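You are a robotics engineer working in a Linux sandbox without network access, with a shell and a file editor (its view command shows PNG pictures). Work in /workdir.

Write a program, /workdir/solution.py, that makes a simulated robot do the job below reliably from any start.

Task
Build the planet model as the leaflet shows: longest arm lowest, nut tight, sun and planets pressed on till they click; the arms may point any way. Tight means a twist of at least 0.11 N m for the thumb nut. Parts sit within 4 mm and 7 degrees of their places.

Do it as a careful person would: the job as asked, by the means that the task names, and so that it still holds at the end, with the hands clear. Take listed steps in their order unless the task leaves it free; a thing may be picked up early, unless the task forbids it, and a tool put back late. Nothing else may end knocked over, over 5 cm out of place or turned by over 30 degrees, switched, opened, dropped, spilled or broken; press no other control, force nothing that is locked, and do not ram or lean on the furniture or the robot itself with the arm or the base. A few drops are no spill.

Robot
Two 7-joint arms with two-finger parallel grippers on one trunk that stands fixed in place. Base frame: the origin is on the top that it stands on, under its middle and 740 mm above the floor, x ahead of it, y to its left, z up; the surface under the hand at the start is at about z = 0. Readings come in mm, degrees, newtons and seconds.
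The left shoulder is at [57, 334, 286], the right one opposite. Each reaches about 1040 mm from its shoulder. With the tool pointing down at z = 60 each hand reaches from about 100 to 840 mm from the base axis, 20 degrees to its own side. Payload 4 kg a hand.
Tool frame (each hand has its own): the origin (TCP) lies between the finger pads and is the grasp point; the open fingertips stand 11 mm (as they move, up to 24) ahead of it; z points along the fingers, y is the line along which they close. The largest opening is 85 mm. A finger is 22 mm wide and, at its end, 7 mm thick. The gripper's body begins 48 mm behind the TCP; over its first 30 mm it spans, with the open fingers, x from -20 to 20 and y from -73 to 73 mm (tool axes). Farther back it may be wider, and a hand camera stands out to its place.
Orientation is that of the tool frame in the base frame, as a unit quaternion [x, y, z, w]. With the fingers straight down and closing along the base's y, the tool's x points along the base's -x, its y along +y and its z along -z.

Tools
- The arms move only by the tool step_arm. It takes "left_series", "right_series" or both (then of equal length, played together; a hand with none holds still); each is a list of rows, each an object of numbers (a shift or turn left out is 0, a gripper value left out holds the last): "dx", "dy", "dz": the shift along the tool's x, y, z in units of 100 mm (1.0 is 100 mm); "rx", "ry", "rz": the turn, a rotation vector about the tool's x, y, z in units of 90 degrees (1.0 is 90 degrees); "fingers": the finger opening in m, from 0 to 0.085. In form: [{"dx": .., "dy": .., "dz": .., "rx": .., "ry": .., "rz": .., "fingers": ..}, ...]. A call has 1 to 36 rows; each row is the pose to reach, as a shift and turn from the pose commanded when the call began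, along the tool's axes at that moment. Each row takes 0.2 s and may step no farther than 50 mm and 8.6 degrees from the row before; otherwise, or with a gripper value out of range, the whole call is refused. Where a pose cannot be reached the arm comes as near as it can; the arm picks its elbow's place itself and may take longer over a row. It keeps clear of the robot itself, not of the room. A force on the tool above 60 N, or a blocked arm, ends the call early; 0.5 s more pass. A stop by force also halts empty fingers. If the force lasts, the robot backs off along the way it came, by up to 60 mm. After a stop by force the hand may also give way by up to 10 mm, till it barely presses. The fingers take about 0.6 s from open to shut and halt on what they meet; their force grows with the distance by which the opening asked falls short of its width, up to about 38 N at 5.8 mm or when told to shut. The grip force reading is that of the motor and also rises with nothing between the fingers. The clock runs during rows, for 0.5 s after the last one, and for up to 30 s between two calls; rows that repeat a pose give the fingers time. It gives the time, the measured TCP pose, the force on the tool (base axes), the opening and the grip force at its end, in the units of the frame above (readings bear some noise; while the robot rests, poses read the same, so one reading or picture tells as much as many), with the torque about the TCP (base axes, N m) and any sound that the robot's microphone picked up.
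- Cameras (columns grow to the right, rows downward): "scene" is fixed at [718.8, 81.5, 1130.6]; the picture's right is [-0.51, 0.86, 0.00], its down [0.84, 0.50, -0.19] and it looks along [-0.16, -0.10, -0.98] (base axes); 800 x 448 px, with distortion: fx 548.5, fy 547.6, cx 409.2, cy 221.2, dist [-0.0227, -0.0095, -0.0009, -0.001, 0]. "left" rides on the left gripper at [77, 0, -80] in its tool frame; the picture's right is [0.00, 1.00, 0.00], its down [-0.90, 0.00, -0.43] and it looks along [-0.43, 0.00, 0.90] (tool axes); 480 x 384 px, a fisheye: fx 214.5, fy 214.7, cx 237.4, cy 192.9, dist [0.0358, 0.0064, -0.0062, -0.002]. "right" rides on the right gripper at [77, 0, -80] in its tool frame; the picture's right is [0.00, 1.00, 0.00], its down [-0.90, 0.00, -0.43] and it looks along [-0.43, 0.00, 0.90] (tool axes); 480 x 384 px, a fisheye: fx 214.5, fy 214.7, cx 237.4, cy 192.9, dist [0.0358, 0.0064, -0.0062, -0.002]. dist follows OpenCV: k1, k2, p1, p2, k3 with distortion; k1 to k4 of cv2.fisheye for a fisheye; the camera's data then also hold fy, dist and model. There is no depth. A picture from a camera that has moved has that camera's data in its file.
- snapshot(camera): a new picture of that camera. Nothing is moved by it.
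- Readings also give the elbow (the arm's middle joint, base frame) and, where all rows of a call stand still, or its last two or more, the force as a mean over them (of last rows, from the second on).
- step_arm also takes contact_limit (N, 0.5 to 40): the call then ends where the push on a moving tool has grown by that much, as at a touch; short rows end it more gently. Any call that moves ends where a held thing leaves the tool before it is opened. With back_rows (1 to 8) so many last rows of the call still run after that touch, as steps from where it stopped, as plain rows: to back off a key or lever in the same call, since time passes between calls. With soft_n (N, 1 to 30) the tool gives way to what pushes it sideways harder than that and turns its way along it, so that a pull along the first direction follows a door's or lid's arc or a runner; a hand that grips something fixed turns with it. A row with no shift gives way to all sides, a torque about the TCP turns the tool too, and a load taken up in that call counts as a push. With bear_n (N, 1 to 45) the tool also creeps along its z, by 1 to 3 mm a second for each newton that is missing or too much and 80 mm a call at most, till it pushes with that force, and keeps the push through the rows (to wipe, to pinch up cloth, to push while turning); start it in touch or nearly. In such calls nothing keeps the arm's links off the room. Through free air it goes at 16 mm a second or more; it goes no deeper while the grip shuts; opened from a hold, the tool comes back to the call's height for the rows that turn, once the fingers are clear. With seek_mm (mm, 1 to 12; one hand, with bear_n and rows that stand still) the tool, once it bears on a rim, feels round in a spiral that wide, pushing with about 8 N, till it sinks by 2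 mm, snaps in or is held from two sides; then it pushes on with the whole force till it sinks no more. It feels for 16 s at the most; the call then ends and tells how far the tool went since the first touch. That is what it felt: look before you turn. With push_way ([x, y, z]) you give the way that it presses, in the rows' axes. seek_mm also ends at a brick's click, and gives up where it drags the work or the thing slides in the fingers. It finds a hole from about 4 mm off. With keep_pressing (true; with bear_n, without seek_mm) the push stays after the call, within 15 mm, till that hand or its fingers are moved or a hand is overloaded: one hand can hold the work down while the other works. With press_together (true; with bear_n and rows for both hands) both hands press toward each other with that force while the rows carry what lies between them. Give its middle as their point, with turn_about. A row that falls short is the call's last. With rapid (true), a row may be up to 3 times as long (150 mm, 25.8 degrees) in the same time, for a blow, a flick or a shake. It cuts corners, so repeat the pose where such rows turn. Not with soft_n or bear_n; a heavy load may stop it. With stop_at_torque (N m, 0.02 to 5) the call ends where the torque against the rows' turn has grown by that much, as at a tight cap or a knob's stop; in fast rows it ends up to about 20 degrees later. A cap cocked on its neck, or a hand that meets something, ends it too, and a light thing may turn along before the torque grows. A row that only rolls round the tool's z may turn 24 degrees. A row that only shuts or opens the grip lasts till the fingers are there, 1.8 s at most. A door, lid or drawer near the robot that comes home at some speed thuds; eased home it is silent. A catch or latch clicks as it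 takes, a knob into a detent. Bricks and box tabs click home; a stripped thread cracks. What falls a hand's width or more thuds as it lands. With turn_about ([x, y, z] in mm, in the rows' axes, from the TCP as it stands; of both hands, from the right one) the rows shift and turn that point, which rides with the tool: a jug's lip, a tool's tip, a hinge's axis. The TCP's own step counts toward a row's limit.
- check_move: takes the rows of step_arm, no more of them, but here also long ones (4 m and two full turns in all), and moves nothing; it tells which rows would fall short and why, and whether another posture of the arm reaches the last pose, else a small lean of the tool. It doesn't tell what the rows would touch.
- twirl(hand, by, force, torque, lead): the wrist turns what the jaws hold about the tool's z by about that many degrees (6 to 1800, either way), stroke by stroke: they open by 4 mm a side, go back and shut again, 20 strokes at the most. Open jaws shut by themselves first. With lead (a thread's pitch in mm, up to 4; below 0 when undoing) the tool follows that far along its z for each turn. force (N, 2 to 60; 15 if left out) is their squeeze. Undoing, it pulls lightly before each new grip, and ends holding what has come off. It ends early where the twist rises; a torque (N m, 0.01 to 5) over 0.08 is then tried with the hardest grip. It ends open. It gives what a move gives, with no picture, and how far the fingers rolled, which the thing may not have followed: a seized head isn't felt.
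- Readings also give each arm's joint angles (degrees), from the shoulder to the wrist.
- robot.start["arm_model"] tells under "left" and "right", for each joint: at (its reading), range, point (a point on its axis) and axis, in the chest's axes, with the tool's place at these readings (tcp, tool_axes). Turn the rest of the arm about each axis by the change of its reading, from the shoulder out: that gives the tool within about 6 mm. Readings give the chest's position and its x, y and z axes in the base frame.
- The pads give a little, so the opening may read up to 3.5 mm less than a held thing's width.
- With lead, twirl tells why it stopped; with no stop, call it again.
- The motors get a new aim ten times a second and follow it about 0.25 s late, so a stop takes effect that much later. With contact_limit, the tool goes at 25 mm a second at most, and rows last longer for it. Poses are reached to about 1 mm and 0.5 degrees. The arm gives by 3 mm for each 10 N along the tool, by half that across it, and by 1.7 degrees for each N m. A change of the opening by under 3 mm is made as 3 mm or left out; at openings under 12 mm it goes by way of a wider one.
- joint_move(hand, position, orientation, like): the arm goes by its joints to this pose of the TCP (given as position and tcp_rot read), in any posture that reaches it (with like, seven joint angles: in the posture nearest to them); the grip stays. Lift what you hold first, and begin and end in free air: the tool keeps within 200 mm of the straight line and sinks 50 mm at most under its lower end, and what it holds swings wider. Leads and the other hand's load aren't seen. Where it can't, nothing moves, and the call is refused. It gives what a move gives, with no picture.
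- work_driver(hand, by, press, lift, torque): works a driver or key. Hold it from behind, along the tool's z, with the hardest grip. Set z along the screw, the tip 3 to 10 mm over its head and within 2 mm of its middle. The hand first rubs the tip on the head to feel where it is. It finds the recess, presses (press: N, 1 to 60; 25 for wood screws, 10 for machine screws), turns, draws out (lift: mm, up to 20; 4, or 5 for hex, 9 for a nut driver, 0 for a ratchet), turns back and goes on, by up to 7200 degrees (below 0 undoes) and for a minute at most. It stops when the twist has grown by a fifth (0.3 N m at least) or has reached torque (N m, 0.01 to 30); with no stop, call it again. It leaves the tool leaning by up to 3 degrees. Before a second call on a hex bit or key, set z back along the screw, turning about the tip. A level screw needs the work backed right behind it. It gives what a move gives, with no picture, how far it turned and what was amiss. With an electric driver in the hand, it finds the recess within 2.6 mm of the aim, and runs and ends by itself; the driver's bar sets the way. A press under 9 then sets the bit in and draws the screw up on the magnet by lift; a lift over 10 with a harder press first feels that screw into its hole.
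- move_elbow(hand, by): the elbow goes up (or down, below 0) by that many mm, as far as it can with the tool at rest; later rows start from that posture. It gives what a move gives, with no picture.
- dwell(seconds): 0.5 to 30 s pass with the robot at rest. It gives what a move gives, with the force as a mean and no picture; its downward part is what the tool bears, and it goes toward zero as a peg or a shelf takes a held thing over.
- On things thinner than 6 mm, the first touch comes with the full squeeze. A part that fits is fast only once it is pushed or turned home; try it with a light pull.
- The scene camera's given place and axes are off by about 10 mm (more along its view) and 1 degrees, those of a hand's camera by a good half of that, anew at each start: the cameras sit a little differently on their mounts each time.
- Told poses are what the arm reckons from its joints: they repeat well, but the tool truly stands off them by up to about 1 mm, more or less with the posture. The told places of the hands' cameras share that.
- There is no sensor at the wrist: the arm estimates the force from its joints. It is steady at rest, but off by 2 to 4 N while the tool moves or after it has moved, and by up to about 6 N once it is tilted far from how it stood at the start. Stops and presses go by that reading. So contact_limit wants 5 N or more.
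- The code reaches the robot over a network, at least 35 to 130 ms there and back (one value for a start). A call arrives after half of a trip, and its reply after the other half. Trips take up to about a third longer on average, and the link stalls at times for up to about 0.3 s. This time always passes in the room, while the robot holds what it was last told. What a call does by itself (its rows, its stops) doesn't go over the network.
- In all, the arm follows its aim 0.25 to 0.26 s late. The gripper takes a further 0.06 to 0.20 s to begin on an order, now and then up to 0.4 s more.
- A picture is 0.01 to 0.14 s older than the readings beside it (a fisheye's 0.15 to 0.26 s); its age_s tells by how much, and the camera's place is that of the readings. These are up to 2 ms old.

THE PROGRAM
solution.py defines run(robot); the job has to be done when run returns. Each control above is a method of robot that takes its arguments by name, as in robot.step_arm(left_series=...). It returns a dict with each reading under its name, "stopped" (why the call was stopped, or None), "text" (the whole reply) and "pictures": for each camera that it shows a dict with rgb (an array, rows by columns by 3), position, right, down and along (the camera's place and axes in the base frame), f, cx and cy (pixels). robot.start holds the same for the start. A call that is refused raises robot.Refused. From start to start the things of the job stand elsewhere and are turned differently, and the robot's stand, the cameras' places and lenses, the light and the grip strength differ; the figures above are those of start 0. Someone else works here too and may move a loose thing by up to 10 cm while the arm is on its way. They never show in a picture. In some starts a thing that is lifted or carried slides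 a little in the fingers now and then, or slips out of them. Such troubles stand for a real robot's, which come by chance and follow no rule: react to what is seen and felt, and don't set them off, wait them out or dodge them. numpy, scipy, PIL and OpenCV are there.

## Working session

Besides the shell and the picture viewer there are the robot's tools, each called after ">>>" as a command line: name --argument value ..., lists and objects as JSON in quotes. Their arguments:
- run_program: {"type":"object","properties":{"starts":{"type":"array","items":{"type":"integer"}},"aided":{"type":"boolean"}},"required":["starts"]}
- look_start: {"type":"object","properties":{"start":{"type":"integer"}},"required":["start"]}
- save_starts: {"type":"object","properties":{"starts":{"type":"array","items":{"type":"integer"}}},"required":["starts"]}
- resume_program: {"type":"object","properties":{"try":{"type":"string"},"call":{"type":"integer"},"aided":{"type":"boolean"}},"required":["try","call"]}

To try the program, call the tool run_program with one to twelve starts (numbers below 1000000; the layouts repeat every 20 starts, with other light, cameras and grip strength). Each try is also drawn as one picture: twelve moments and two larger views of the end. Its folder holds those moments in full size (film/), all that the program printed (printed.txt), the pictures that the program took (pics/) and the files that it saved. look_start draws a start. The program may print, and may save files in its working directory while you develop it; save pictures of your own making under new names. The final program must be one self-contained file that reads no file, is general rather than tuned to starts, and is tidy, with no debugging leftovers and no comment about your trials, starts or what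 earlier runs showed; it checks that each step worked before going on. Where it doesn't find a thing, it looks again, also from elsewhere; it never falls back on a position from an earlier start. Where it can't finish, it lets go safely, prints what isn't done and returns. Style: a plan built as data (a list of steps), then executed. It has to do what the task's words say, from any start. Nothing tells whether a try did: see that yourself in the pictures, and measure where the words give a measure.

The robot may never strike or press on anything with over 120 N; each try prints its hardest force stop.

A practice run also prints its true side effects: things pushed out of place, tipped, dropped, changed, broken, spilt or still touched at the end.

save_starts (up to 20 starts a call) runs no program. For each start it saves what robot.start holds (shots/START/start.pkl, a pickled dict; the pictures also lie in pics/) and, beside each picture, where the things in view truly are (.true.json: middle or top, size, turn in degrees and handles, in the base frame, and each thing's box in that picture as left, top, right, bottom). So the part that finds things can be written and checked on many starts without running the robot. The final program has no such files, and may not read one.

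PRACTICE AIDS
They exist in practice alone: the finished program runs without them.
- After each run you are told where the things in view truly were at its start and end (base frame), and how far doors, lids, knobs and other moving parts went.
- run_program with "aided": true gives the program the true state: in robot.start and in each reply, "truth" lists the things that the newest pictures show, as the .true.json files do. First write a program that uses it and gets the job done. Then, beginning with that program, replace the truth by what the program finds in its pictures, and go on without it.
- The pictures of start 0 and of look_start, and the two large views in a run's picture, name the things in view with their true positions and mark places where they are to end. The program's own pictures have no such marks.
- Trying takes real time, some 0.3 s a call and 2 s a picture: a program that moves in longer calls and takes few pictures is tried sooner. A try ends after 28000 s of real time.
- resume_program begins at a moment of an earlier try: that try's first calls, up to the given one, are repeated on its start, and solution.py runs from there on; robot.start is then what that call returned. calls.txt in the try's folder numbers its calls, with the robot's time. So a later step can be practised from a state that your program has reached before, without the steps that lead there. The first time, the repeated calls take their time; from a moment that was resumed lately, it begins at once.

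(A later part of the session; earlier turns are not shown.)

```bash
cd /workdir/dev; cat p9_build.py; cat devhelp.py; cat off.py; cat build.sh e0.py lg.sh
```

```text
# ---------------------------------------------------------------- building the model

COLLAR_SEAT = FIRST_SEAT + 8 * HUB_HEIGHT + 6.0
NUT_SEAT, THREAD_LENGTH, THREAD_PITCH = COLLAR_SEAT + 13.0, 6.0, 1.0
NUT_TORQUE = 0.3
PRESSES = (9, 13, 17, 21, 25, 29, 34, 39, 45)


class Builder(Handling):
    def mounted_arms(self):
        return [part for part in self.parts.values() if isinstance(part, Arm) and part.mounted]

    def measure_post(self, views):
        """Take the post's place from the dial's rings; if the base has been moved, find it anew."""
        hiding = np.concatenate([self.obstacles()] + [part.filling(views[-1].tool @ part.grip) for part in self.held_by(views[-1].hand)])
        views = [view.without(hiding) for view in views]
        middle, quality = fit_dial(views, self.post)
        if quality < 0.4:
            rough = find_dial(views)
            middle, quality = fit_dial(views, self.post if rough is None else rough)
        if quality < 0.4:
            raise Trouble("the dial's rings are not to be seen")
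        shift, self.post = at_height(middle - self.post, 0), at_height(middle, 0)
        for part in self.parts.values():
            if part.mounted:
                part.pose = part.pose.shifted(shift)
        return norm(shift)

    def measure_arms(self):
        """Find which way each mounted arm points now."""
        views = [view for aside in (-60, 60) for view in self.look_at(self.post + UP * PIN_TOP, 220, aside=aside)]
        self.measure_post(views)
        for arm in self.mounted_arms():
            hub = at_height(self.post, arm.seat)
            bar = sum(arm.bar_scores(view.tones, hub + UP * 2.5) for view in views)
            angle = np.argmax(bar * (1.5 - np.abs(wrap(np.arange(360) - bearing(arm.pose.R[:, 0]))) / 180))
            arm.pose = Pose(hub, turn(UP * angle))
            planet = self.parts[arm.name.split()[0]]
            if planet.mounted:
                planet.pose = Pose(at_height(arm.pose.to_world(arm.pin), planet.pose.p[2]))

    def take_for(self, part, choose_goal):
        """Take a part so that it can go to its place, turning it over on the mat if need be; returns its pose there."""
        for _ in range(7):
            if not part.holder:
                self.pick(part)
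            if isinstance(part, Ball):
                self.inspect_socket(part)
            else:
                part.fit_in_hand(part.holder.look())
            goal = choose_goal(part)
            if goal:
                return goal
            self.set_down(part)
        raise Trouble(f"{part.name} could not be turned the right way up")

    def best_goal(self, part, goals, above):
        """Of (merit, pose) for a held part, the best pose at which the hand has room too; or None."""
        hand, obstacles, best, chosen = part.holder, self.obstacles(), -np.inf, None
        for merit, goal in sorted(goals, key=lambda entry: -entry[0]):
            pose = goal @ part.grip.inverse()
            if merit > best and angle_between(pose.R[:, 2], -UP) < MOST_LEAN:
                poses = [pose.shifted(UP * height) for height in np.linspace(0, above, 4)]
                room = min(self.gripper_room(each, part.width + 10, obstacles) for each in poses)
                slack = min(self.arm_room(hand, each) for each in poses[::3]) if room > 0 else 0
                merit -= 3 * max(0, 6 - room) + max(0, 25 - slack) / 2
                if slack > 4 and merit > best:
                    best, chosen = merit, goal
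        return chosen

    def upright_goals(self, part, middle, camera_to=None):
        """A round part at this place, turned every way; the camera may be wanted on one side."""
        flip = POINTING_DOWN if isinstance(part, Ring) and part.grip.R[2, 2] > 0 else np.eye(3)
        goals = [Pose(middle, turn(UP * yaw) @ flip) for yaw in range(0, 360, 10)]
        wanted = self.outward(part.holder, middle) if camera_to is None else camera_to
        return [(-abs(wrap(swing_and_twist(goal.R @ part.grip.R.T)[1] - wanted)) / 12, goal) for goal in goals]

    def arm_goal(self, arm):
        """The arm on the post, pointing where it is least in the way of what is still to be done."""
        loose = np.concatenate([part.filling() for part in self.loose_parts() if part.pose] + [[[0, 0, 0, 0]]])
        pins = np.array([other.pose.to_world(other.pin) for other in self.mounted_arms()] + [np.zeros(3)])
        obstacles, goals = self.obstacles(), []
        for angle in range(0, 360, 4):
            goal = Pose(at_height(self.post, arm.seat), turn(UP * angle))
            balls, pin = arm.filling(goal), goal.to_world(arm.pin)
            bar = balls[np.linalg.norm(balls[:, :2] - self.post[:2], axis=1) > HUB_RADIUS + 12]
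            clear = [(np.linalg.norm(bar[:, None, :2] - loose[:, :2], axis=-1) - loose[:, 3]).min(),
                     self.room.wall_distance(bar[:, :3]).min() - 15, np.linalg.norm(pins - pin, axis=1).min() - 10]
            if self.load_room(bar, obstacles) > 1 and min(clear) > 5:
                goals.append((min(*clear, 65) + sum(np.minimum(clear, 90)) / 10, goal))
        return self.best_goal(arm, goals, POST_TOP + 10 - arm.seat)

    def ring_goal(self, ring):
        return self.best_goal(ring, self.upright_goals(ring, at_height(self.post, NUT_SEAT + THREAD_LENGTH)), 25)

    def thread_on(self, part, goal):
        """Lower a held part over the post to this pose."""
        hand = part.holder

        def at(height):
            return Pose(at_height(self.post, height), goal.R) @ part.grip.inverse()

        over = POST_TOP + part.half_height
        self.travel(hand, at(over + 10))
        for _ in range(3):
            view, before = hand.look(), hand.pose @ part.grip
            self.check_hold(hand)
            part.fit_in_hand(view)
            if self.measure_post([view]) < 4 and norm((hand.pose @ part.grip).p - before.p) < 4:
                break
            self.travel(hand, at(over + 10))
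        hand.settle(at(over + 2))
        hand.feel(at(goal.p[2] - 2.5), 7)
        if (hand.pose @ part.grip).p[2] > over - 3:
            hand.bear_down(6, seek_mm=4)
        for _ in range(3):
            height = (hand.pose @ part.grip).p[2]
            if goal.p[2] + 1.8 < height < over - 2:
                hand.feel(hand.pose.shifted(UP * (goal.p[2] - 2.5 - height)), 9)
        self.check_hold(hand)
        short = (hand.pose @ part.grip).p[2] - goal.p[2]
        if short > 2.5:
            hand.move(hand.pose.shifted(UP * (over + 10 - goal.p[2] - short)))
            raise Trouble(f"{part.name} caught on the post, {short:.0f} mm above its place")

    def confirm(self, part, hand):
        """See that a part is where it was left on the model."""
        for distance in (0, 190):
            views = self.look_at(part.pose.p, distance, [hand], aside=40) if distance else [hand.look()]
            above = [other.filling() for other in self.parts.values() if other.mounted and other.pose.p[2] > part.pose.p[2] + 5]
            views = [view.without(np.concatenate(above + [np.zeros((1, 4))])) for view in views]
            colour, seen = part.bar_colour(views, part.pose) if isinstance(part, Arm) else part.colour(views, part.pose)
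            self.note = (colour, seen)
            if seen > 0.15 and colour > 0.25:
                return
        part.last_seen, part.pose = part.pose.p, None
        raise Trouble(f"{part.name} is not to be seen at its place")

    def stack_arm(self, arm):
        goal = self.take_for(arm, self.arm_goal)
        hand = arm.holder
        self.thread_on(arm, goal)
        self.let_go(arm, 10)
        arm.pose = Pose(at_height(self.post, arm.seat), turn(UP * bearing(arm.pose.R[:, 0])))
        self.confirm(arm, hand)
        arm.mounted = True

    def stack_ring(self, ring):
        """The collar is let slide down the last of the way; the nut comes to rest on the thread."""
        goal = self.take_for(ring, self.ring_goal)
        hand = ring.holder
        self.thread_on(ring, goal)
        self.let_go(ring, 10)
        ring.pose = Pose(at_height(self.post, COLLAR_SEAT if ring.name == "collar" else goal.p[2]))
        self.confirm(ring, hand)
        ring.mounted = True

    def tighten(self, nut):
        hand = self.nearer_hands(self.post)[0]
        gap = 2 * nut.radius + OPENING
        pose = Pose(nut.pose.p + UP * (tip_reach(2 * nut.radius) - 2), tool_axes(self.outward(hand, self.post)))
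        self.travel(hand, backed(pose, 40), gap)
        self.measure_post([hand.look()])
        pose = Pose(at_height(self.post, pose.p[2]), pose.R)
        hand.move(backed(pose, 20))
        hand.feel(pose, 7)
        hand.settle(pose)
        for _ in range(12):
            reply = hand.call("twirl", hand=hand.side, by=720, force=20, torque=NUT_TORQUE, lead=THREAD_PITCH)
            tight = "rose to the torque" in (reply["stopped"] or "")
            if tight and reply["fingers rolled"] < 45 or reply["stopped"] and not tight:
                break
        self.lift(hand)
        if not tight:
            raise Trouble(f"the nut did not come tight: {reply['stopped']}")
        nut.pose = Pose(at_height(self.post, NUT_SEAT))
        self.measure_arms()

    def pin_of(self, ball):
        """The top of the pin that a ball goes on, and how deep that goes into it."""
        arm = self.parts.get(f"{ball.name} arm")
        return (arm.pose.to_world(arm.pin), PIN_TOP - PIN_FOOT) if arm else (at_height(self.post, POST_TOP), 13.0)

    def ball_goal(self, ball):
        top, depth = self.pin_of(ball)
        inward = bearing(self.post - top) if ball.name != "sun" else None
        return self.best_goal(ball, self.upright_goals(ball, top + UP * (ball.half_height - depth), inward), 25)

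    def aim_ball(self, ball, goal):
        """Hold a ball over its pin and measure both; returns the pin's top."""
        hand, arm = ball.holder, self.parts.get(f"{ball.name} arm")
        top, depth = self.pin_of(ball)
        over = (goal @ ball.grip.inverse()).shifted(UP * (depth + 16))
        beside = (over.shifted(at_height(over.R @ [-40, side * 55, 0], height)) for height in (0, 20, 40) for side in (1, -1))
        views = []
        for pose in [pose for pose in beside if self.can_stay(hand, pose)][:1] + [over]:
            self.travel(hand, pose)
            views.append(hand.look())
        self.check_hold(hand)
        ball.fit_in_hand(views[-1])
        if not arm:
            self.measure_post(views)
            return self.pin_of(ball)[0]
        others = self.obstacles(without=[arm])
        others = others[others[:, 2] > arm.seat + 12]
        views = [view.without(np.concatenate([others, ball.filling(view.tool @ ball.grip)])) for view in views]
        seen, quality = fit_pose(views, arm.pin_outline, Pose(top, arm.pose.R), (3, 3, 0.7, 0.5, 0.5, 1), (8, 5, 3, 1.5))
        self.note = (quality, seen.p - top)
        if quality < 0.5 or norm(seen.p - top) > 6:
            self.measure_arms()
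            raise Trouble(f"the pin of the {arm.name} is not where it was")
        return seen.p

    def press_till_click(self, hand, forces, home):
        """Press harder and harder, as long as the hand sinks no more than the bending of the model explains."""
        for force in forces:
            if "snap" not in hand.sounds and hand.pose.p[2] > home - 5 - 0.8 * force:
                hand.bear_down(force, soft_n=3)
        hand.ease_off()

    def press_from_above(self, ball, hand):
        """Push a ball that sits loosely on its pin home with the shut fingers."""
        touching = Pose(ball.pose.p + UP * (ball.body + tip_reach(0)), tool_axes(swing_and_twist(hand.pose.R)[1]))
        self.travel(hand, touching.shifted(UP * 20), 0)
        hand.settle(touching.shifted(UP * 4))
        if hand.feel(touching.shifted(-UP * 8), 6, 1.5)["stopped"]:
            self.press_till_click(hand, PRESSES[2:], touching.p[2])
        self.lift(hand)

    def press_on(self, ball):
        """Set a ball's socket on its pin, feeling for it if need be, and press till it clicks."""
        goal = self.take_for(ball, self.ball_goal)
        hand, depth = ball.holder, self.pin_of(ball)[1]
        seated = Pose(self.aim_ball(ball, goal) + UP * (ball.half_height - depth), goal.R)
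        home = seated @ ball.grip.inverse()
        hand.settle(home.shifted(UP * (depth + 2)), 0.35)
        hand.sounds, ball.stood_upright = "", False
        touched = hand.feel(home.shifted(-UP * 9), 6, 1.5)["stopped"]
        if touched and hand.pose.p[2] > home.p[2] + depth - 2.8:
            hand.bear_down(10, seek_mm=3)
        on_pin = touched and hand.pose.p[2] < home.p[2] + depth - 2.8 and norm((hand.pose.p - home.p)[:2]) < 5
        if on_pin:
            self.press_till_click(hand, PRESSES[:-3 if ball.name != "sun" else None], home.p[2])
        hand.ease_off()
        self.check_hold(hand)
        if "snap" not in hand.sounds and not on_pin:
            hand.move(Pose(at_height(hand.pose.p, home.p[2] + depth + 16), home.R))
            raise Trouble(f"{ball.name} did not find its pin")
        self.let_go(ball, 10)
        ball.pose = seated
        if "snap" not in hand.sounds:
            self.confirm(ball, hand)
            self.press_from_above(ball, hand)
        if "snap" not in hand.sounds or "pop" in hand.sounds:
            raise Trouble(f"{ball.name} did not click")
        self.confirm(ball, hand)
        ball.mounted = True

    def recover(self):
        """After trouble: notice what has been lost, and take the hands up out of the way."""
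        for hand in self.hands:
            with reported():
                hand.call("dwell", seconds=1.0)
                hand.ease_off()
                self.check_hold(hand)
            with reported():
                if self.room and hand.pose.p[2] < CARRY_HEIGHT - 20:
                    self.lift(hand, min(CARRY_HEIGHT - hand.pose.p[2], 110))

    def clear_hands(self):
        """Put down whatever is still held, and take both hands away from the model."""
        for hand in self.resting:
            with reported():
                for part in self.held_by(hand):
                    self.set_down(part)
        for hand in self.resting:
            with reported():
                self.rest(hand)


@contextlib.contextmanager
def reported():
    try:
        yield
    except Trouble as trouble:
        print(f"  {trouble}")


# ---------------------------------------------------------------- the plan

PLANETS = ("Mercury", "Venus", "Earth", "Mars", "Jupiter", "Saturn", "Uranus", "Neptune")
PLAN = ([("find the base and the parts", Builder.take_stock, ())]
        + [(f"put the {name} arm on the post", Builder.stack_arm, (f"{name} arm",)) for name in reversed(PLANETS)]
        + [("put the collar on the post", Builder.stack_ring, ("collar",)),
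           ("put the nut on the post", Builder.stack_ring, ("nut",)),
           ("tighten the nut", Builder.tighten, ("nut",))]
        + [(f"press {name} on", Builder.press_on, (name,)) for name in PLANETS]
        + [("press the sun on", Builder.press_on, ("sun",))])
TRIES = 8


def carry_out(builder, action, names):
    for _ in range(TRIES):
        with reported():
            action(builder, *(builder.parts[name] for name in names))
            return True
        builder.recover()
    return False


def run(robot):
    builder, steps = Builder(robot), list(PLAN)
    while steps and carry_out(builder, *steps[0][1:]):
        print("done:", steps.pop(0)[0])
    builder.clear_hands()
    for words, _, _ in steps:
        print("NOT done:", words)

import pickle, time, os, sys, traceback, json
np.set_printoptions(suppress=True,linewidth=250,precision=2)
def say(r):
    return [l[:100] for l in r['text'].split('\n') if not l.startswith(('left_','right_','chest','t:','truth')) and 'joints allow' not in l]
def st(H,r=None):
    return f"p={H.pose.p} F={H.read('ft_force')} gap={H.gap} {say(r) if r else ''}"
LOG=open('log.txt','w',buffering=1);DEV={'n':0,'t':0,'tag':'','calls':0,'keys':set(),'truth':{}}
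def log(*a): print(f"{DEV['t']:.0f}",*a,file=LOG)
_call=Hand.call
def call(self,control,**k):
    DEV['calls']+=1
    r=_call(self,control,**k);DEV['t']=r.get('t',DEV['t']);DEV['reply']=r
    if set(r)-DEV['keys']: log('    keys',{k:str(r[k])[:60] for k in set(r)-DEV['keys'] if DEV['calls']>1});DEV['keys']|=set(r)
    for t in r.get('truth') or []:
        n=t['name']
        if 'arm' in n: n={236:'Neptune',212:'Uranus',181:'Saturn',147:'Jupiter',123:'Mars',104:'Earth',85:'Venus',67:'Mercury'}.get(round(t['size'][0]),'?')+' arm'
        elif 'ball' in n: n=n.split()[1].capitalize()
        elif 'collar' in n: n='collar'
        DEV['truth'][n]=t
    if control not in('snapshot','dwell'):
        log('      #%d'%DEV['calls'],self.side[0],control[:5],{a[:7]:(len(b) if isinstance(b,list) else b) for a,b in k.items() if a!='hand'},st(self,r),self.read('joint angles').round().astype(int),'dr%.0f'%self.elbow_drift(),DEV.get('b') and DEV['b'].room and 'wall%.0f'%DEV['b'].room.wall_distance(self.read('elbow')))
    if ('bear_n' in k or k.get('contact_limit')==6) and r.get('truth') and DEV.get('part'):
        T=DEV['truth'];n=DEV['part']
        log('       truth',*[(m[-8:],T[m]['centre'],T[m]['tilt'],T[m]['yaw']) for m in ('planet model base',n,n+' arm') if m in T])
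    return r
Hand.call=call
_init=View.__init__
def init(self,hand,picture):
    _init(self,hand,picture);self.n=DEV['n'];DEV['n']+=1
    pic=dict(picture);pic.update(rgb=cv2.imencode('.png',np.asarray(picture['rgb']))[1],side=hand.side,tcp=hand.pose.p,quat=hand.read('tcp_rot'),gap=hand.gap,truth=DEV.get('reply',{}).get('truth'),mount=hand.mount_error,mat=hand.mat_tone,tag=DEV['tag'])
    b=DEV.get('b')
    if b: pic['parts']={n:(p.pose and (p.pose.p,p.pose.R),p.holder and p.holder.side,p.grip and (p.grip.p,p.grip.R),p.mounted) for n,p in b.parts.items()};pic['post']=b.post
    pickle.dump(pic,open(f'v{self.n:03d}.pkl','wb'));log('     view',self.n)
View.__init__=init
def brief(x):
    if isinstance(x,Pose): return f"<{x.p.round(1)} tilt{angle_between(x.R[:,2],UP):.0f}@{bearing(x.R[:,2]):.0f} x@{bearing(x.R[:,0]):.0f}>"
    if isinstance(x,Part): return x.name
    if isinstance(x,Hand): return x.side
    if isinstance(x,View): return 'v%d'%x.n
    if isinstance(x,(list,tuple)): return '['+' '.join(map(brief,x[:5]))+']'
    if isinstance(x,(float,np.floating)): return '%.2f'%x
    if callable(x): return ''
    return str(x)
def tru(p):
    t=DEV['truth'].get(p.name)
    if not t: return ''
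    c=np.array(t['centre'])
    if isinstance(p,Arm): c=c-(t['size'][0]/2-25)*heading(t['yaw'])-UP*(t['size'][2]/2-4.5)
    return f"true{c.round(1)} tilt{t['tilt']} yaw{t['yaw']}"
def traced(cls,name,after=None,tag=False):
    f=getattr(cls,name)
    def g(self,*a,**k):
        t0=time.process_time()
        if tag: DEV['tag']=name+' '+' '.join(brief(x) for x in a[:1]);log(' >',DEV['tag'])
        r=f(self,*a,**k)
        log('  =',name,brief(self) if isinstance(self,Part) else '',*[brief(x) for x in a[:2] if not isinstance(x,(Plan,np.ndarray))],'->',brief(r),after(self,*a) if after else '',f'({time.process_time()-t0:.1f}s)')
        return r
    setattr(cls,name,g)
traced(Handling,'locate',lambda s,p:brief(p.pose)+tru(p),True)
traced(Handling,'choose_grasp');traced(Handling,'search_for',None,True)
traced(Handling,'pick',lambda s,p:brief(p.grip)+str(p.width),True)
traced(Handling,'inspect_socket',lambda s,p:brief(p.grip),True);traced(Handling,'set_down',lambda s,p:brief(p.pose),True)
traced(Part,'fit_in_hand',lambda s,v:brief(s.grip));traced(Ball,'find_socket',lambda s,*a:brief(s.dark))
traced(Builder,'measure_post',lambda s,v:brief(s.post));traced(Builder,'measure_arms',lambda s:[round(bearing(a.pose.R[:,0])) for a in s.mounted_arms()],True)
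traced(Builder,'best_goal');traced(Builder,'thread_on',None,True);traced(Builder,'confirm',lambda s,p,h:brief(s.note)+tru(p),True)
traced(Builder,'aim_ball',lambda s,*a:brief(s.note),True)
_search=Part.search
def search(self,plan):
    notes=[];f=self.fit
    def fit(v,p):
        r=f(v,p);notes.append('%.2f'%r[1]);return r
    c=self.candidates
    def cand(plan):
        r=c(plan);notes.append('scores '+' '.join('%.2f'%x[0] for x in r[:3])+' q');return r
    self.fit,self.candidates=fit,cand
    try: r=_search(self,plan)
    finally: del self.fit,self.candidates
    log('   search',self.name,*notes,brief(r));return r
Part.search=search
def save_state(b,name):
    robot=b.robot;b.robot=None
    for h in b.hands: h.robot=None
    class P(pickle.Pickler):
        def persistent_id(s,o): return o.__name__ if isinstance(o,type) and globals().get(o.__name__) is o and o.__module__==__name__ else None
    with open(name,'wb') as f: P(f).dump(b)
    b.robot=robot
    for h in b.hands: h.robot=robot
def load_state(robot,name):
    class U(pickle.Unpickler):
        def persistent_load(s,n): return globals()[n]
    b=U(open(name,'rb')).load();b.robot=robot;fresh=model_parts()
    for h in b.hands: h.robot=robot;h.aim=getattr(h,'aim',h.pose);h.sounds=''
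    for n,p in b.parts.items():
        for k,v in vars(fresh[n]).items():
            if k not in('pose','last_seen','holder','grip','width','taken','stood_upright','mounted','not_at','poor_grips'): setattr(p,k,v)
    return b
_carry=carry_out
def carry_out(b,action,names):
    DEV['b']=b;DEV['part']=names and names[0];k=[i for i,s in enumerate(PLAN) if s[1].__name__==action.__name__ and s[2]==names][0]-1
    save_state(b,f'state{k}.pkl');log('STEP',k,PLAN[k+1][0],'after call',DEV['calls']+DEV.get('c0',0))
    return _carry(b,action,names)
_print=print
def print(*a,**k):
    if 'file' not in k: log('PRINT',*a);a=(f"{DEV['t']:.0f}",)+a
    if 'file' in k or a[1]!='done:': _print(*a,**k)
_run=run
def run(robot):
    try:
        if robot.start.get('t',0)>5: resume(robot)
        else: _run(robot)
    except BaseException:
        log(traceback.format_exc());raise
    print('end',DEV['calls'],'calls',DEV['n'],'views')
def resume(robot):
    d,k,last=json.load(open('/workdir/dev/resume.json'));b=load_state(robot,f'/workdir/runs/{d}/state{k}.pkl')
    for words,action,names in PLAN[k+1:last+2]:
        if not carry_out(b,action,names): print('not done',words);break
# offline harness
import pickle,json,glob,sys,os,time
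import numpy as np;sys.path.insert(0,"/workdir/dev")
for f in sorted(glob.glob('/workdir/dev/p[0-9]*_*.py')): exec(compile(open(f).read(),f,'exec'))
from mont import mont
MAT=np.array([4.55,-0.07,0.02])
class FH:
    def __init__(s,side): s.side=side;s.mount_error=np.zeros(6);s.mat_tone=MAT;s.tool_from_camera=None
def mkview(h,pic,p,q,gap):
    h.pose=Pose(p,Rotation.from_quat(q).as_matrix());h.gap=gap;return View(h,pic)
def startviews(s):
    S=pickle.load(open(f'/workdir/shots/{s}/start.pkl','rb'))
    return [mkview(FH(x),S['pictures'][x],S[x+'_position'],S[x+'_tcp_rot'],85) for x in('left','right')],json.load(open(f'/workdir/shots/{s}/pics/000_scene.true.json'))['things']
def untone(t):
    t=np.nan_to_num(t+MAT,nan=0);g=t[...,0]-(t[...,1]+t[...,2])/3
    return np.clip(np.exp(np.stack([g+t[...,2],g,g+t[...,1]],-1))-6,0,255).astype(np.uint8)
def roompic(room,views,step=2.5):
    grid=plan_grid(room.bench,(-500,-750),(350,750),step,4);im=untone(plan_picture(views,grid)).copy()
    px=lambda P:tuple(((room.bench.to_local(P)[[1,0]]+[750,500])/step).round().astype(int).tolist())
    B=room.bench.to_world
    cv2.rectangle(im,px(B(-room.board)),px(B(room.board)),(0,255,0));cv2.rectangle(im,px(B([*room.table[0],0])),px(B([*room.table[1],0])),(255,0,0))
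    cv2.line(im,px(room.leaflet.to_world([0,-215,0])),px(room.leaflet.to_world([0,215,0])),(0,0,255))
    return im,px
def load(f):
    p=pickle.load(open(f,'rb'))
    if isinstance(p,dict) and 'rgb' in p and np.ndim(p['rgb'])<3: p['rgb']=cv2.imdecode(p['rgb'],1)
    return p
def state(d,k):
    class U(pickle.Unpickler):
        def persistent_load(s,n): return globals()[n]
    return U(open(glob.glob(f'/workdir/runs/{d}*/state{k}.pkl')[0],'rb')).load()
def V(d,n):
    f=glob.glob(f'/workdir/runs/{d}*/v{n:03d}.pkl')[0];v=oneview(f);v.n=n;p=load(f);v.post=p.get('post');v.parts=model_parts()
    for k,(pose,holder,grip,mounted) in p.get('parts',{}).items():
        q=v.parts[k];q.pose=pose and Pose(*pose);q.holder=holder;q.grip=grip and Pose(*grip);q.mounted=mounted
    return v
view=V
def runviews(d,tags=None,final=True):
    d=glob.glob(f'/workdir/runs/{d}')[0];H={x:FH(x) for x in('left','right')};V=[]
    for f in sorted(glob.glob(d+'/v*.pkl')):
        p=load(f);h=H[p['side']];h.mount_error=p['mount'];h.mat_tone=p['mat']
        if tags and not any(p['tag'].startswith(t) for t in tags): continue
        v=mkview(h,p,p['tcp'],p['quat'],p['gap']);v.tag=p['tag'];v.truth=p['truth'];v.n=int(f[-7:-4]);v.gap=p['gap'];V.append(v)
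    return V,H
def oneview(f,mount=None,side='left'):
    p=load(f);h=FH(p.get('side',side));h.mount_error=np.array(p['mount'] if mount is None else mount);h.mat_tone=p.get('mat',MAT)
    v=mkview(h,p,p['tcp'],p['quat'],p['gap']);v.tag=p.get('tag');v.truth=p['truth'];v.gap=p['gap'];return v
def zoom(v,c,w,size=480,pts=(),gain=1.0):
    c=v.project(np.array(c,float)) if len(c)==3 else np.array(c,float);k=size/w
    M=np.array([[k,0,size/2-k*c[0]],[0,k,size/2-k*c[1]]]);im=cv2.warpAffine(np.clip(v.whole[...,::-1]*gain,0,255).astype(np.uint8),M,(size,size),flags=cv2.INTER_CUBIC)
    for j,P in enumerate(pts):
        for u in v.project(np.asarray(P,float).reshape(-1,3)): cv2.circle(im,tuple(((u-c)*k+size/2).round().astype(int).tolist()),1,[(0,255,0),(0,0,255),(255,0,255),(255,255,0)][j%4],-1)
    return im
XR=np.array([2.54,-5.43,-13.13,0.25,0.28,-0.1]);XL=np.array([-1.46,4.22,9.54,0.73,-0.41,-0.86])
def rundir(s): return os.path.basename(sorted(glob.glob(f'/workdir/runs/02[012]_start{s}'))[0])
def truths(V):
    T={}
    for v in V:
        for t in v.truth or []:
            n=t['name']
            if 'arm' in n: n='arm%d'%round(t['size'][0]) if 'size' in t else n
            T[n]=t
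    return T
np.set_printoptions(suppress=True,linewidth=200)
def layout(s):
    C=load('/workdir/dev/cals.pkl');V,H=runviews(rundir(s))
    for x in H: H[x].mount_error=C[s,x][0]
    post=(C[s,'left'][1]+C[s,'right'][1])/2;f=f'/tmp/room{s}.pkl'
    room=Room.__new__(Room);vars(room).update(load(f)[0])
    return V,room,post,truths(V)
ARMLEN={236:'Neptune',212:'Uranus',181:'Saturn',147:'Jupiter',123:'Mars',104:'Earth',85:'Venus',67:'Mercury'}
def truepos(T):
    out={}
    for k,t in T.items():
        c=np.array(t['centre'])
        if k.startswith('arm'):
            L=int(k[3:]);p=c-(L/2-25)*heading(t['yaw']);p[2]=c[2]-t['size'][2]/2;out[ARMLEN[L]+' arm']=(p,t['yaw'],t['tilt'])
        elif 'ball' in k: out[k.split()[1].capitalize()]=(c,t['yaw'],t['tilt'])
        elif 'collar' in k: out['collar']=(c,t['yaw'],t['tilt'])
        else: out[k]=(c,t['yaw'],t['tilt'])
    return out

def dialballs(post):
    g=[(x,y,DIAL_TOP-6,8) for x in range(-80,81,8) for y in range(-80,81,8) if x*x+y*y<80**2]+[(0,0,z,5) for z in range(28,141,4)]
    return np.array(g,float)+[*post,0]

def at_view(d,k,n):
    """builder of step k with the part states of view n"""
    b=state(d,k);p=load(glob.glob(f'/workdir/runs/{d}*/v{n:03d}.pkl')[0]);H={h.side:h for h in b.hands}
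    for name,(pose,holder,grip,mounted) in p['parts'].items():
        q=b.parts[name];q.pose=pose and Pose(*pose);q.holder=H.get(holder);q.grip=grip and Pose(*grip);q.mounted=mounted
    h=H[p['side']];h.readings[h.side+'_position']=p['tcp'];h.readings[h.side+'_tcp_rot']=p['quat'];h.readings[h.side+'_finger_gap']=p['gap'];h.aim=h.pose;b.post=p['post']
    return b
def why(b,hand,pose):
    q=hand.links.solve(pose)
    if q is None: return 'noIK'
    L=hand.links.middle_line(q)
    return 'q%s slack%.0f wall%.0f low%.0f other%.0f'%(q.round(),hand.links.slack(q)-3,b.room.wall_distance(L[:-4]).min()-75,L[:-4,2].min()-90,np.linalg.norm(L[:,None]-b.resting[b.other(hand)][1],axis=-1).min()-180)
#!/bin/bash
cd /workdir; cat $(ls dev/p[0-9]*_*.py | sort -V) dev/devhelp.py dev/$1 > solution.py; python3 -m py_compile solution.py

#!/bin/bash
# lg.sh run from to [full]
f=$(ls -d /workdir/runs/$1*/ | head -1)log.txt
awk -v a=${2:-0} -v b=${3:-99999} '$1+0>=a && $1+0<=b' $f | sed -e 's/\[\[.*\]\]//' -e "s/{'[lr][a-z_]*': /{/" -e 's/  */ /g' | if [ -z "$4" ]; then grep -v " #\| view "; else cat; fi | cut -c1-${W:-220}
```

```bash
cd /workdir/dev; grep -n "STEP" ../runs/031_start8/log.txt | tail -12; cat pr.sh; cat e7.py | head -60; ls ../runs | tail -30
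```

```text
376:405 STEP 6 put the Venus arm on the post after call 292
421:448 STEP 7 put the Mercury arm on the post after call 323
466:495 STEP 8 put the collar on the post after call 357
513:538 STEP 9 put the nut on the post after call 393
558:579 STEP 10 tighten the nut after call 427
586:791 STEP 11 press Mercury on after call 451
689:896 STEP 12 press Venus on after call 533
769:983 STEP 13 press Earth on after call 597
983:1224 STEP 14 press Mars on after call 773
1059:1302 STEP 15 press Jupiter on after call 832
1147:1390 STEP 16 press Saturn on after call 904
1253:1491 STEP 17 press Uranus on after call 984
./lg.sh $1 ${2:-0} ${3:-99999} f | grep "'contact': 6\|bear_n\| truth \|aim_ball.*->\|inspect_socket.*->\|PRINT" | sed "s/the force on the tool.*//; s/\[ *-\?[0-9]* -\?[0-9]* -\?[0-9]* .*dr.*//; s/, 'push_wa': 3//; s/step_ //; s/\.0//g; s/the [a-z]* tool went since the first touch//; s/stopped in row.*//" | awk '/ truth /{sub(/^[0-9]* truth/,""); printf "%s", $0; next} {printf "\n%s", $0}' | sed "s/'del base', //; s/'[A-Za-z ]*', \[/[/g; s/,//g" | cut -c1-${W:-200}
def run(robot):
    b=load_state(robot,'/workdir/runs/028_start0/state19.pkl');h=b.hands[0];DEV['b']=b
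    pose=Pose(at_height(b.post,122+tip_reach(27)),tool_axes(b.outward(h,b.post)))
    b.travel(h,backed(pose,40),36)
    h.feel(pose,7)
    def tw(**k):
        r=h.call('twirl',hand='left',**k);print(k,r['fingers rolled'],r['stopped'],r.get('heard'),h.read('moment'),h.pose.p,[l for l in say(r) if 'rolled' not in l and 'stopped' not in l])
    def man(step,n):
        h.fingers(0);L=[];m0=h.read('moment')[2];y0=swing_and_twist(h.pose.R)[1]
        for i in range(n):
            r=h.play([Pose(h.aim.p,turn(UP*-step)@h.aim.R)]*3);L.append('%.1f:%.3f'%(wrap(y0-swing_and_twist(h.pose.R)[1]),h.read('moment')[2]-m0)+str(r.get('heard','')))
            if abs(h.read('moment')[2]-m0)>1.2: break
        print('man',*L);h.fingers(36)
    tw(by=30,torque=0.11,lead=1.0)
    tw(by=30,torque=0.2,lead=1.0)
    man(-2,16)
    man(2,30)
    for t in(0.3,0.45,0.6,0.8,1.2): tw(by=60,torque=t,lead=1.0)
021_start3
021_start5
021_start6
021_start7
021_start8
021_start9
022_start12
022_start13
022_start14
022_start15
022_start16
022_start17
022_start18
022_start19
023_start2
024_start0
025_start0
026_start0
027_start0
028_start0
029_start0
030_start0
031_start1
031_start2
031_start3
031_start4
031_start5
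031_start6
031_start7
031_start8
```

```bash
cd /workdir/dev; ./lg.sh 031_start8 1491 1640 f | sed 's/the force on the tool.*//' | cut -c1-230 | tail -48; for s in 3 8; do echo start $s; ./pr.sh 031_start$s 780 3000 | grep -v "inspect_\|aim_ball" | cut -c1-170 | awk '{print}' | grep "bear_n\|PRINT" | head -70 | cut -c1-150; done
```

```text
1579 > pick Uranus
1579 > locate Uranus
1579 = choose_grasp Uranus -> [right <[ 418.7 -184. 124.5] tilt180@0 x@75> 20.60] (0.0s)
1580 #1052 l move_ {'by': 200} p=[ 415. -189.5 200.5] F=[-0.2 -2.7 -1.2] gap=30.4 ['left hand out of reach, approached as far as the arm can: row 1'] [ 65 50 26 50 -20 83 -115] dr57 wall201
1583 #1053 l step_ {8} p=[365.1 152. 274.8] F=[ 0.4 -1.8 -0.9] gap=30.4 [] [ 53 8 27 104 -4 68 -71] dr26 wall324
1585 #1054 l step_ {7} p=[322.2 452.9 339.9] F=[ 2. -0.5 0.6] gap=30.4 [] [ 34 -7 53 104 6 80 -7] dr37 wall245
1589 #1055 r step_ {9} p=[ 435.1 -269.5 219. ] F=[-0.2 -2.3 0.6] gap=85.2 [] [ 14 15 6 106 -2 59 52] dr10 wall341
1590 #1056 r step_ {2} p=[ 454.1 -243.9 191.7] F=[-1.8 -1. 1.4] gap=85.2 [] [ 14 20 2 105 -1 55 64] dr4 wall331
1591 view 165
1593 #1059 r step_ {3} p=[ 358.1 -217.5 191.8] F=[-0.3 0.7 0.9] gap=85.2 [] [ 20 10 0 119 0 51 54] dr0 wall340
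1594 view 166
1594 search Uranus scores 0.44 q 0.90 <[ 281.3 -100.4 11.4] tilt0@-177 x@-0>
1594 = choose_grasp Uranus -> [right <[ 287.3 -100.4 31.7] tilt180@0 x@0> 20.60] (0.6s)
1596 #1062 r step_ {3} p=[ 331.3 -148.5 93.4] F=[ 0.1 -0.5 1.7] gap=85.2 [] [ 31 23 -3 126 3 31 54] dr8 wall322
1597 view 167
1600 #1065 r step_ {7} p=[ 286.2 -170.7 94. ] F=[-1. -1.2 1.5] gap=85.2 [] [ 19 20 -19 134 14 27 91] dr38 wall332
1601 view 168
1601 search Uranus scores 0.56 q 0.93 <[281.3 -99.9 11. ] tilt0@90 x@-0>
1601 = find_socket Uranus [v167 v168] -> None 0.16 (0.0s)
1601 = locate Uranus -> [v167 v168] <[281.3 -99.9 11. ] tilt0@-177 x@0>true[281. -99. 10.] tilt55 yaw97.0 (1.2s)
1601 = choose_grasp Uranus -> [right <[287.3 -99.9 31.3] tilt180@0 x@0> 20.60] (1.4s)
1603 #1068 r move_ {'by': 200} p=[ 286.4 -170.6 94. ] F=[-1.2 -1.4 1.6] gap=85.2 ['right hand out of reach, approached as far as the arm can: row 1'] [ 19 20 -19 134 14 27 91] dr38 wall331
1606 #1069 r step_ {10} p=[ 286.9 -142.3 199.6] F=[-0.6 0.9 1.3] gap=36.3 [] [ 20 8 -21 121 3 52 42] dr18 wall332
1608 #1070 r step_ {9} p=[ 287.9 -107.5 199.4] F=[ 0.4 -1.1 1.4] gap=36.3 [] [ 32 10 -14 118 3 52 -32] dr15 wall350
1610 #1071 r step_ {6} p=[ 287.5 -100.3 76.3] F=[ 1.5 -0.4 2.1] gap=36.3 [] [ 38 26 -9 127 8 27 -53] dr22 wall315
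1611 view 169
1612 #1074 r step_ {1} p=[286.7 -99.8 53.5] F=[ 0.1 -0.1 2.1] gap=36.3 [] [ 39 29 -8 128 9 23 -54] dr21 wall303
1614 #1075 r step_ {6, 'contact': 7} p=[287.1 -99.8 31.4] F=[-0.5 -1.9 2.1] gap=36.3 [] [ 41 33 -5 129 10 18 -56] dr16 wall289
1615 #1076 r step_ {1} p=[287. -99.7 31.4] F=[-0.5 -1.8 2. ] gap=36.3 [] [ 41 33 -5 129 10 18 -56] dr16 wall289
1616 #1077 r step_ {1} p=[287. -99.7 31.4] F=[-0.3 -1.9 2. ] gap=20.5 [] [ 41 33 -5 129 10 18 -56] dr16 wall289
1617 #1078 r step_ {2} p=[ 286.1 -100.2 77.2] F=[-1.2 0. 0.3] gap=20.5 [] [ 39 26 -8 128 8 27 -54] dr20 wall316
1617 = pick Uranus -> None <[-6.1 0. 19.5] tilt180@45 x@-0>20.5 (2.7s)
1617 > inspect_socket Uranus
1621 #1079 r step_ {13} p=[377.3 -78.9 267. ] F=[-0.7 0.9 1.3] gap=20.1 [] [-34 18 -50 119 -42 46 66] dr84 wall241
1622 #1080 r move_ {'by': 200} p=[377.4 -78.9 267. ] F=[-0.8 0.8 1.3] gap=20.1 ['right hand out of reach, approached as far as the arm can: row 1'] [-28 16 -41 119 -46 49 70] dr63 wall261
1624 #1081 r step_ {7} p=[440.7 -65.7 314.5] F=[-0.9 1.4 0.3] gap=20.1 [] [-40 42 -52 115 -61 52 130] dr167 wall134
1626 #1082 r step_ {2} p=[450.1 -63.5 320.8] F=[-0.8 3.2 0.5] gap=20.1 [] [-41 46 -54 114 -62 52 137] dr184 wall117
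1627 view 170
1627 = fit_in_hand Uranus v170 -> 0.75 <[-6.2 -0. 19.4] tilt180@45 x@-0> (0.0s)
1628 #1085 l move_ {'by': 200} p=[322.4 452.6 339.8] F=[ 0.7 -2.6 1. ] gap=30.4 ['left hand out of reach, approached as far as the arm can: row 1'] [ 34 -7 53 104 6 80 -6] dr36 wall245
1629 #1086 l step_ {5} p=[354.1 356.5 318.5] F=[0.4 0.4 0.5] gap=84.9 [] [ 31 4 61 106 -22 84 38] dr32 wall288
1631 #1087 l step_ {5} p=[384. 261.1 297.3] F=[-1. 0.7 2.3] gap=84.9 [] [ 19 17 55 112 -46 91 81] dr86 wall310
1632 #1088 l move_ {'by': 200} p=[383.9 261. 297.3] F=[ 0.3 -1.1 2.4] gap=84.9 ['left hand out of reach, approached as far as the arm can: row 1'] [ 9 14 40 112 -44 87 77] dr58 wall286
1634 #1089 l step_ {3} p=[400.9 203.1 284.3] F=[ 0.7 -0.1 1.7] gap=84.9 [] [ 5 22 33 116 -56 89 101] dr68 wall283
1635 #1090 l move_ {'by': 200} p=[401.1 203. 284. ] F=[ 2. -0.2 1.6] gap=84.9 ['left hand out of reach, approached as far as the arm can: row 1'] [ -9 20 15 116 -54 83 97] dr30 wall248
1637 #1091 l step_ {5} p=[431.3 108.5 262.7] F=[-0.8 2.4 2. ] gap=84.9 [] [-11 37 2 119 -74 84 141] dr8 wall224
1639 #1092 l step_ {3} p=[449.4 50.7 249.9] F=[-0.7 3.3 2.4] gap=84.9 [] [ -9 50 -6 117 -84 87 167] dr24 wall221
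1640 #1093 l step_ {3} p=[449.6 -59.6 250.2] F=[-1.8 3.6 2.9] gap=84.9 [] [ 3 51 -12 116 -98 78 168] dr50 wall265
start 3
803 PRINT done: put the Neptune arm on the post
884 PRINT done: put the Uranus arm on the post
922 PRINT done: put the Saturn arm on the post
998 PRINT done: put the Jupiter arm on the post
1039 PRINT done: put the Mars arm on the post
1074 PRINT done: put the Earth arm on the post
1142 PRINT done: put the Venus arm on the post
1184 PRINT done: put the Mercury arm on the post
1220 PRINT done: put the collar on the post
1260 PRINT done: put the nut on the post
1467 PRINT done: tighten the nut
1676 #1191 l {4 'bear_n': 10 'seek_mm': 3} p=[453.5 -70.2 121.8] F=[-1.6 0.7 1.7] gap=14.9 [': [-4.2 -4.2 -20]' ' ([469 -29 74] 0 -173) ([466 -37 103]
1676 PRINT Mercury did not find its pin
1740 PRINT the pin of the Mercury arm is not where it was
1800 #1286 l {4 'bear_n': 9 'soft_n': 3} p=[463. -54.6 132.5] F=[-2.6 -0.9 9.2] gap=14.9 []  ([469 -29 74] 0 -173) ([466 -37 103] 2 -111)
1801 #1287 l {4 'bear_n': 13 'soft_n': 3} p=[463.1 -54.6 132.1] F=[-2. -1.2 11.9] gap=14.9 []  ([469 -29 74] 0 -173) ([466 -37 103] 2 -111)
1803 #1288 l {4 'bear_n': 17 'soft_n': 3} p=[462.7 -54.5 130.2] F=[-2.7 0.1 16.3] gap=14.5 ['heard: snap']  ([469 -29 74] 0 -173) ([466 -38 103] 2 -11
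1810 PRINT done: press Mercury on
1877 PRINT done: press Venus on
1954 #1419 l {4 'bear_n': 9 'soft_n': 3} p=[412.5 18.7 134.4] F=[-0.7 0.8 8.7] gap=18.5 []  ([469 -29 74] 0 -173) ([412 18 117] 0 152) ([448 -11 94] 2
1956 #1420 l {4 'bear_n': 13 'soft_n': 3} p=[412.2 19. 133.2] F=[-2.7 1.8 12.4] gap=18.5 ['heard: snap']  ([469 -29 74] 0 -173) ([412 18 116] 0 152) (
1962 PRINT done: press Earth on
2037 #1490 l {4 'bear_n': 9 'soft_n': 3} p=[384.3 -60.4 132.3] F=[-4.2 0.2 9.3] gap=15.5 []  ([469 -29 74] 0 -173) ([380 -57 116] 15 -177) ([434 -40 8
2038 #1491 l {4 'bear_n': 13 'soft_n': 3} p=[384.1 -60.8 132.2] F=[-4.6 0.2 12.7] gap=15.5 []  ([469 -29 74] 0 -173) ([380 -58 116] 14 -177) ([434 -40
2039 #1492 l {4 'bear_n': 17 'soft_n': 3} p=[384.2 -60.4 129. ] F=[-4.2 1.2 15.4] gap=15.2 []  ([469 -29 74] 0 -173) ([380 -57 114] 6 179) ([434 -40 8
2041 #1493 l {4 'bear_n': 21 'soft_n': 3} p=[383.9 -60.9 126.9] F=[-3.3 1.2 19.5] gap=15.2 ['heard: snap']  ([469 -29 74] 0 -173) ([380 -58 113] 3 176
2048 PRINT done: press Mars on
2116 #1555 r {4 'bear_n': 9 'soft_n': 3} p=[ 476.7 -146.8 138. ] F=[-1.9 -0.6 7.1] gap=30.4 []  ([469 -29 74] 0 -173) ([477 -146 122] 1 36) ([472 -78 
2118 #1556 r {4 'bear_n': 13 'soft_n': 3} p=[ 477.7 -146.9 136.9] F=[-1.9 -2.2 12.7] gap=30.4 []  ([469 -29 74] 0 -173) ([477 -147 121] 1 36) ([473 -7
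2119 #1557 r {4 'bear_n': 17 'soft_n': 3} p=[ 478.4 -147.1 135.8] F=[-1.7 -2.2 16.1] gap=30.4 []  ([469 -29 74] 0 -173) ([478 -147 120] 1 36) ([473 -7
2120 #1558 r {4 'bear_n': 21 'soft_n': 3} p=[ 478.6 -147.7 134.8] F=[-1.4 -2. 19.7] gap=30.4 ['heard: snap']  ([469 -29 74] 0 -173) ([478 -147 119] 1 
2128 PRINT done: press Jupiter on
2197 #1619 l {4 'bear_n': 9 'soft_n': 3} p=[335. 41.6 132.6] F=[-3.3 0.9 5.3] gap=38.3 []  ([469 -29 74] 0 -173) ([335 41 119] 2 -14) ([411 2 79] 2 15
2198 #1620 l {4 'bear_n': 13 'soft_n': 3} p=[335.5 41.5 129.9] F=[-3.7 1.2 12.3] gap=37.3 []  ([469 -29 74] 0 -173) ([334 42 117] 2 -6) ([410 2 79] 3 
2199 #1621 l {4 'bear_n': 17 'soft_n': 3} p=[335.3 41.9 128.2] F=[-3.6 0.7 14.7] gap=37 []  ([469 -29 74] 0 -173) ([334 42 116] 2 -7) ([410 2 78] 3 15
2201 #1622 l {4 'bear_n': 21 'soft_n': 3} p=[335.3 41.7 124.1] F=[-3.4 2.3 17.5] gap=37 ['heard: snap']  ([469 -29 74] 0 -173) ([333 42 114] 3 -7) ([4
2207 PRINT done: press Saturn on
2290 #1692 l {4 'bear_n': 9 'soft_n': 3} p=[ 391.5 -192.7 130.5] F=[ 0. -2. 6.6] gap=20.5 ['heard: snap']  ([469 -29 74] 0 -173) ([390 -194 114] 1 53)
2296 PRINT done: press Uranus on
2750 PRINT Neptune could not be turned the right way up
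start 8
791 PRINT done: tighten the nut
805 PRINT Mercury has been moved
887 #524 l {4 'bear_n': 9 'soft_n': 3} p=[480.8 -58.3 134.9] F=[-2. -0.8 6.9] gap=14.9 []  ([480 -20 74] 0 90) ([480 -29 103] 2 -90)
888 #525 l {4 'bear_n': 13 'soft_n': 3} p=[480.9 -58. 134. ] F=[-2.7 1.5 13.2] gap=14.9 ['heard: snap']  ([480 -20 74] 0 90) ([480 -29 103] 2 -89)
896 PRINT done: press Mercury on
974 #588 l {4 'bear_n': 9 'soft_n': 3} p=[514.5 23.4 135. ] F=[-2.1 -0.1 7.6] gap=17.1 []  ([480 -20 74] 0 90) ([491 -6 99] 2 51)
975 #589 l {4 'bear_n': 13 'soft_n': 3} p=[515.2 23.1 133.8] F=[-3.6 0.8 12.5] gap=17.1 ['heard: snap']  ([480 -20 74] 0 90) ([491 -6 99] 2 51)
983 PRINT done: press Venus on
1214 #764 r {4 'bear_n': 9 'soft_n': 3} p=[450.7 31.2 131.9] F=[0. 0.8 8.6] gap=18.3 []  ([480 -20 74] 0 90) ([439 42 117] 3 95) ([465 3 94] 2 124)
1216 #765 r {4 'bear_n': 13 'soft_n': 3} p=[450.7 31.6 130.7] F=[-1.4 0.9 12. ] gap=18.3 ['heard: snap']  ([480 -20 74] 0 90) ([439 42 116] 3 96) ([46
1224 PRINT done: press Earth on
1290 #821 l {4 'bear_n': 9 'soft_n': 3} p=[410.8 -81.3 133.8] F=[-1.1 -0.3 8.4] gap=16.1 []  ([480 -20 74] 0 90) ([410 -82 115] 1 -18) ([452 -45 89] 2
1292 #822 l {4 'bear_n': 13 'soft_n': 3} p=[411.2 -81.9 133. ] F=[-1.8 -0.4 12. ] gap=16.1 []  ([480 -20 74] 0 90) ([410 -83 114] 1 -18) ([452 -45 89]
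1293 #823 l {4 'bear_n': 17 'soft_n': 3} p=[411.5 -82.6 131.5] F=[-2. 0.8 17.2] gap=16.1 ['heard: snap']  ([480 -20 74] 0 90) ([411 -84 113] 1 -18) ([
1302 PRINT done: press Mars on
1377 #892 l {4 'bear_n': 9 'soft_n': 3} p=[ 493.9 -136.9 136.4] F=[-0.8 -1.9 8.2] gap=29.4 []  ([480 -20 74] 0 90) ([493 -138 122] 0 -100) ([486 -69 8
1378 #893 l {4 'bear_n': 13 'soft_n': 3} p=[ 494. -137.2 135.2] F=[-0.3 -0.7 12.1] gap=29.4 []  ([480 -20 74] 0 90) ([494 -138 121] 0 -100) ([486 -70 
1380 #894 l {4 'bear_n': 17 'soft_n': 3} p=[ 494.7 -137.1 133.7] F=[-0.4 -0.7 14.8] gap=29.4 ['heard: snap']  ([480 -20 74] 0 90) ([494 -138 119] 1 -1
1390 PRINT done: press Jupiter on
1456 #953 l {4 'bear_n': 9 'soft_n': 3} p=[340.5 28.4 136.6] F=[-2.4 -0.4 8.7] gap=37.2 []  ([480 -20 74] 0 90) ([340 28 122] 3 91) ([417 2 79] 2 161)
1458 #954 l {4 'bear_n': 13 'soft_n': 3} p=[340.2 28.7 135.3] F=[-4.4 0.2 12.8] gap=37.2 []  ([480 -20 74] 0 90) ([340 28 121] 3 91) ([417 2 78] 3 160
1459 #955 l {4 'bear_n': 17 'soft_n': 3} p=[339.8 28.6 134.5] F=[-4.8 0.4 16.2] gap=37.2 []  ([480 -20 74] 0 90) ([339 28 120] 3 91) ([417 2 78] 3 161
1461 #956 l {4 'bear_n': 21 'soft_n': 3} p=[339.2 28.5 133.7] F=[-3.1 0.2 20.6] gap=37.2 []  ([480 -20 74] 0 90) ([339 28 119] 3 91) ([417 2 78] 4 161
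1462 #957 l {4 'bear_n': 25 'soft_n': 3} p=[338.5 28.2 132.2] F=[-3.5 1.4 23.4] gap=36.9 []  ([480 -20 74] 0 90) ([338 28 118] 3 92) ([416 2 77] 4 161
1464 #958 l {4 'bear_n': 29 'soft_n': 3} p=[337. 28.6 127.8] F=[-3.7 0.6 24.2] gap=36.9 []  ([478 -20 76] 2 90) ([337 28 115] 7 92) ([414 2 77] 6 161)
1482 #975 l {4 'bear_n': 17 'soft_n': 3} p=[337.1 28.6 151.2] F=[-6.1 0. 15.2] gap=0 []  ([480 -20 74] 0 90) ([335 29 116] 2 93) ([417 2 78] 3 161)
1484 #976 l {4 'bear_n': 21 'soft_n': 3} p=[336.7 28.9 149.9] F=[-2.2 -0.7 18.7] gap=0 []  ([480 -20 74] 0 90) ([335 29 115] 3 93) ([417 1 78] 3 161)
1485 #977 l {4 'bear_n': 25 'soft_n': 3} p=[336.6 28.3 147.7] F=[-3.6 0.3 23.5] gap=0 ['heard: snap']  ([480 -20 74] 0 90) ([335 29 113] 2 93) ([417 1
1491 PRINT done: press Saturn on
1553 #1030 l {4 'bear_n': 9 'soft_n': 3} p=[ 415.2 -188. 134.7] F=[-1.5 -0.9 6.5] gap=20.8 []  ([480 -20 74] 0 90) ([415 -189 119] 0 -74) ([450 -97 74
1554 #1031 l {4 'bear_n': 13 'soft_n': 3} p=[ 416.2 -188.7 132.9] F=[-0.5 1. 10.2] gap=20.8 []  ([480 -20 74] 0 90) ([415 -190 117] 1 -74) ([450 -97 7
1556 #1032 l {4 'bear_n': 17 'soft_n': 3} p=[ 416.2 -190.1 130. ] F=[-0.9 -1.4 16.1] gap=20.8 []  ([480 -21 75] 1 90) ([415 -191 115] 1 -74) ([450 -98
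1557 #1033 l {4 'bear_n': 21 'soft_n': 3} p=[ 414.9 -192.5 126.6] F=[-1.6 -3.3 17.8] gap=20.8 []  ([480 -23 76] 2 90) ([414 -193 111] 1 -74) ([450 -10
1559 #1034 l {4 'bear_n': 25 'soft_n': 3} p=[ 414.2 -195.3 121.6] F=[-2.8 -6.6 20.6] gap=20.8 []  ([480 -26 79] 5 90) ([413 -197 106] 2 -74) ([450 -10
1560 #1035 l {4 'bear_n': 29 'soft_n': 3} p=[ 416.2 -192.3 109.2] F=[ 1. 0.3 17. ] gap=20.5 []  ([479 -28 81] 6 90) ([416 -192 95] 63 -52) ([449 -104 
1575 PRINT the left hand did not get there: out of reach
1650 PRINT the right hand has no free way to [ 517. -266. 54.]
1674 PRINT the right hand has no free way to [ 517. -267. 54.]
1698 PRINT the right hand has no free way to [ 517. -266. 54.]
1722 PRINT the right hand has no free way to [ 517. -267. 54.]
1747 PRINT the right hand has no free way to [ 517. -266. 54.]
1772 PRINT the right hand has no free way to [ 517. -267. 54.]
1795 PRINT the right hand has no free way to [ 517. -267. 54.]
1799 PRINT the right hand has no free way to [ 517. -267. 54.]
1807 PRINT NOT done: press Uranus on
1807 PRINT NOT done: press Neptune on
1807 PRINT NOT done: press the sun on
1807 PRINT end 1207 calls 184 views
```

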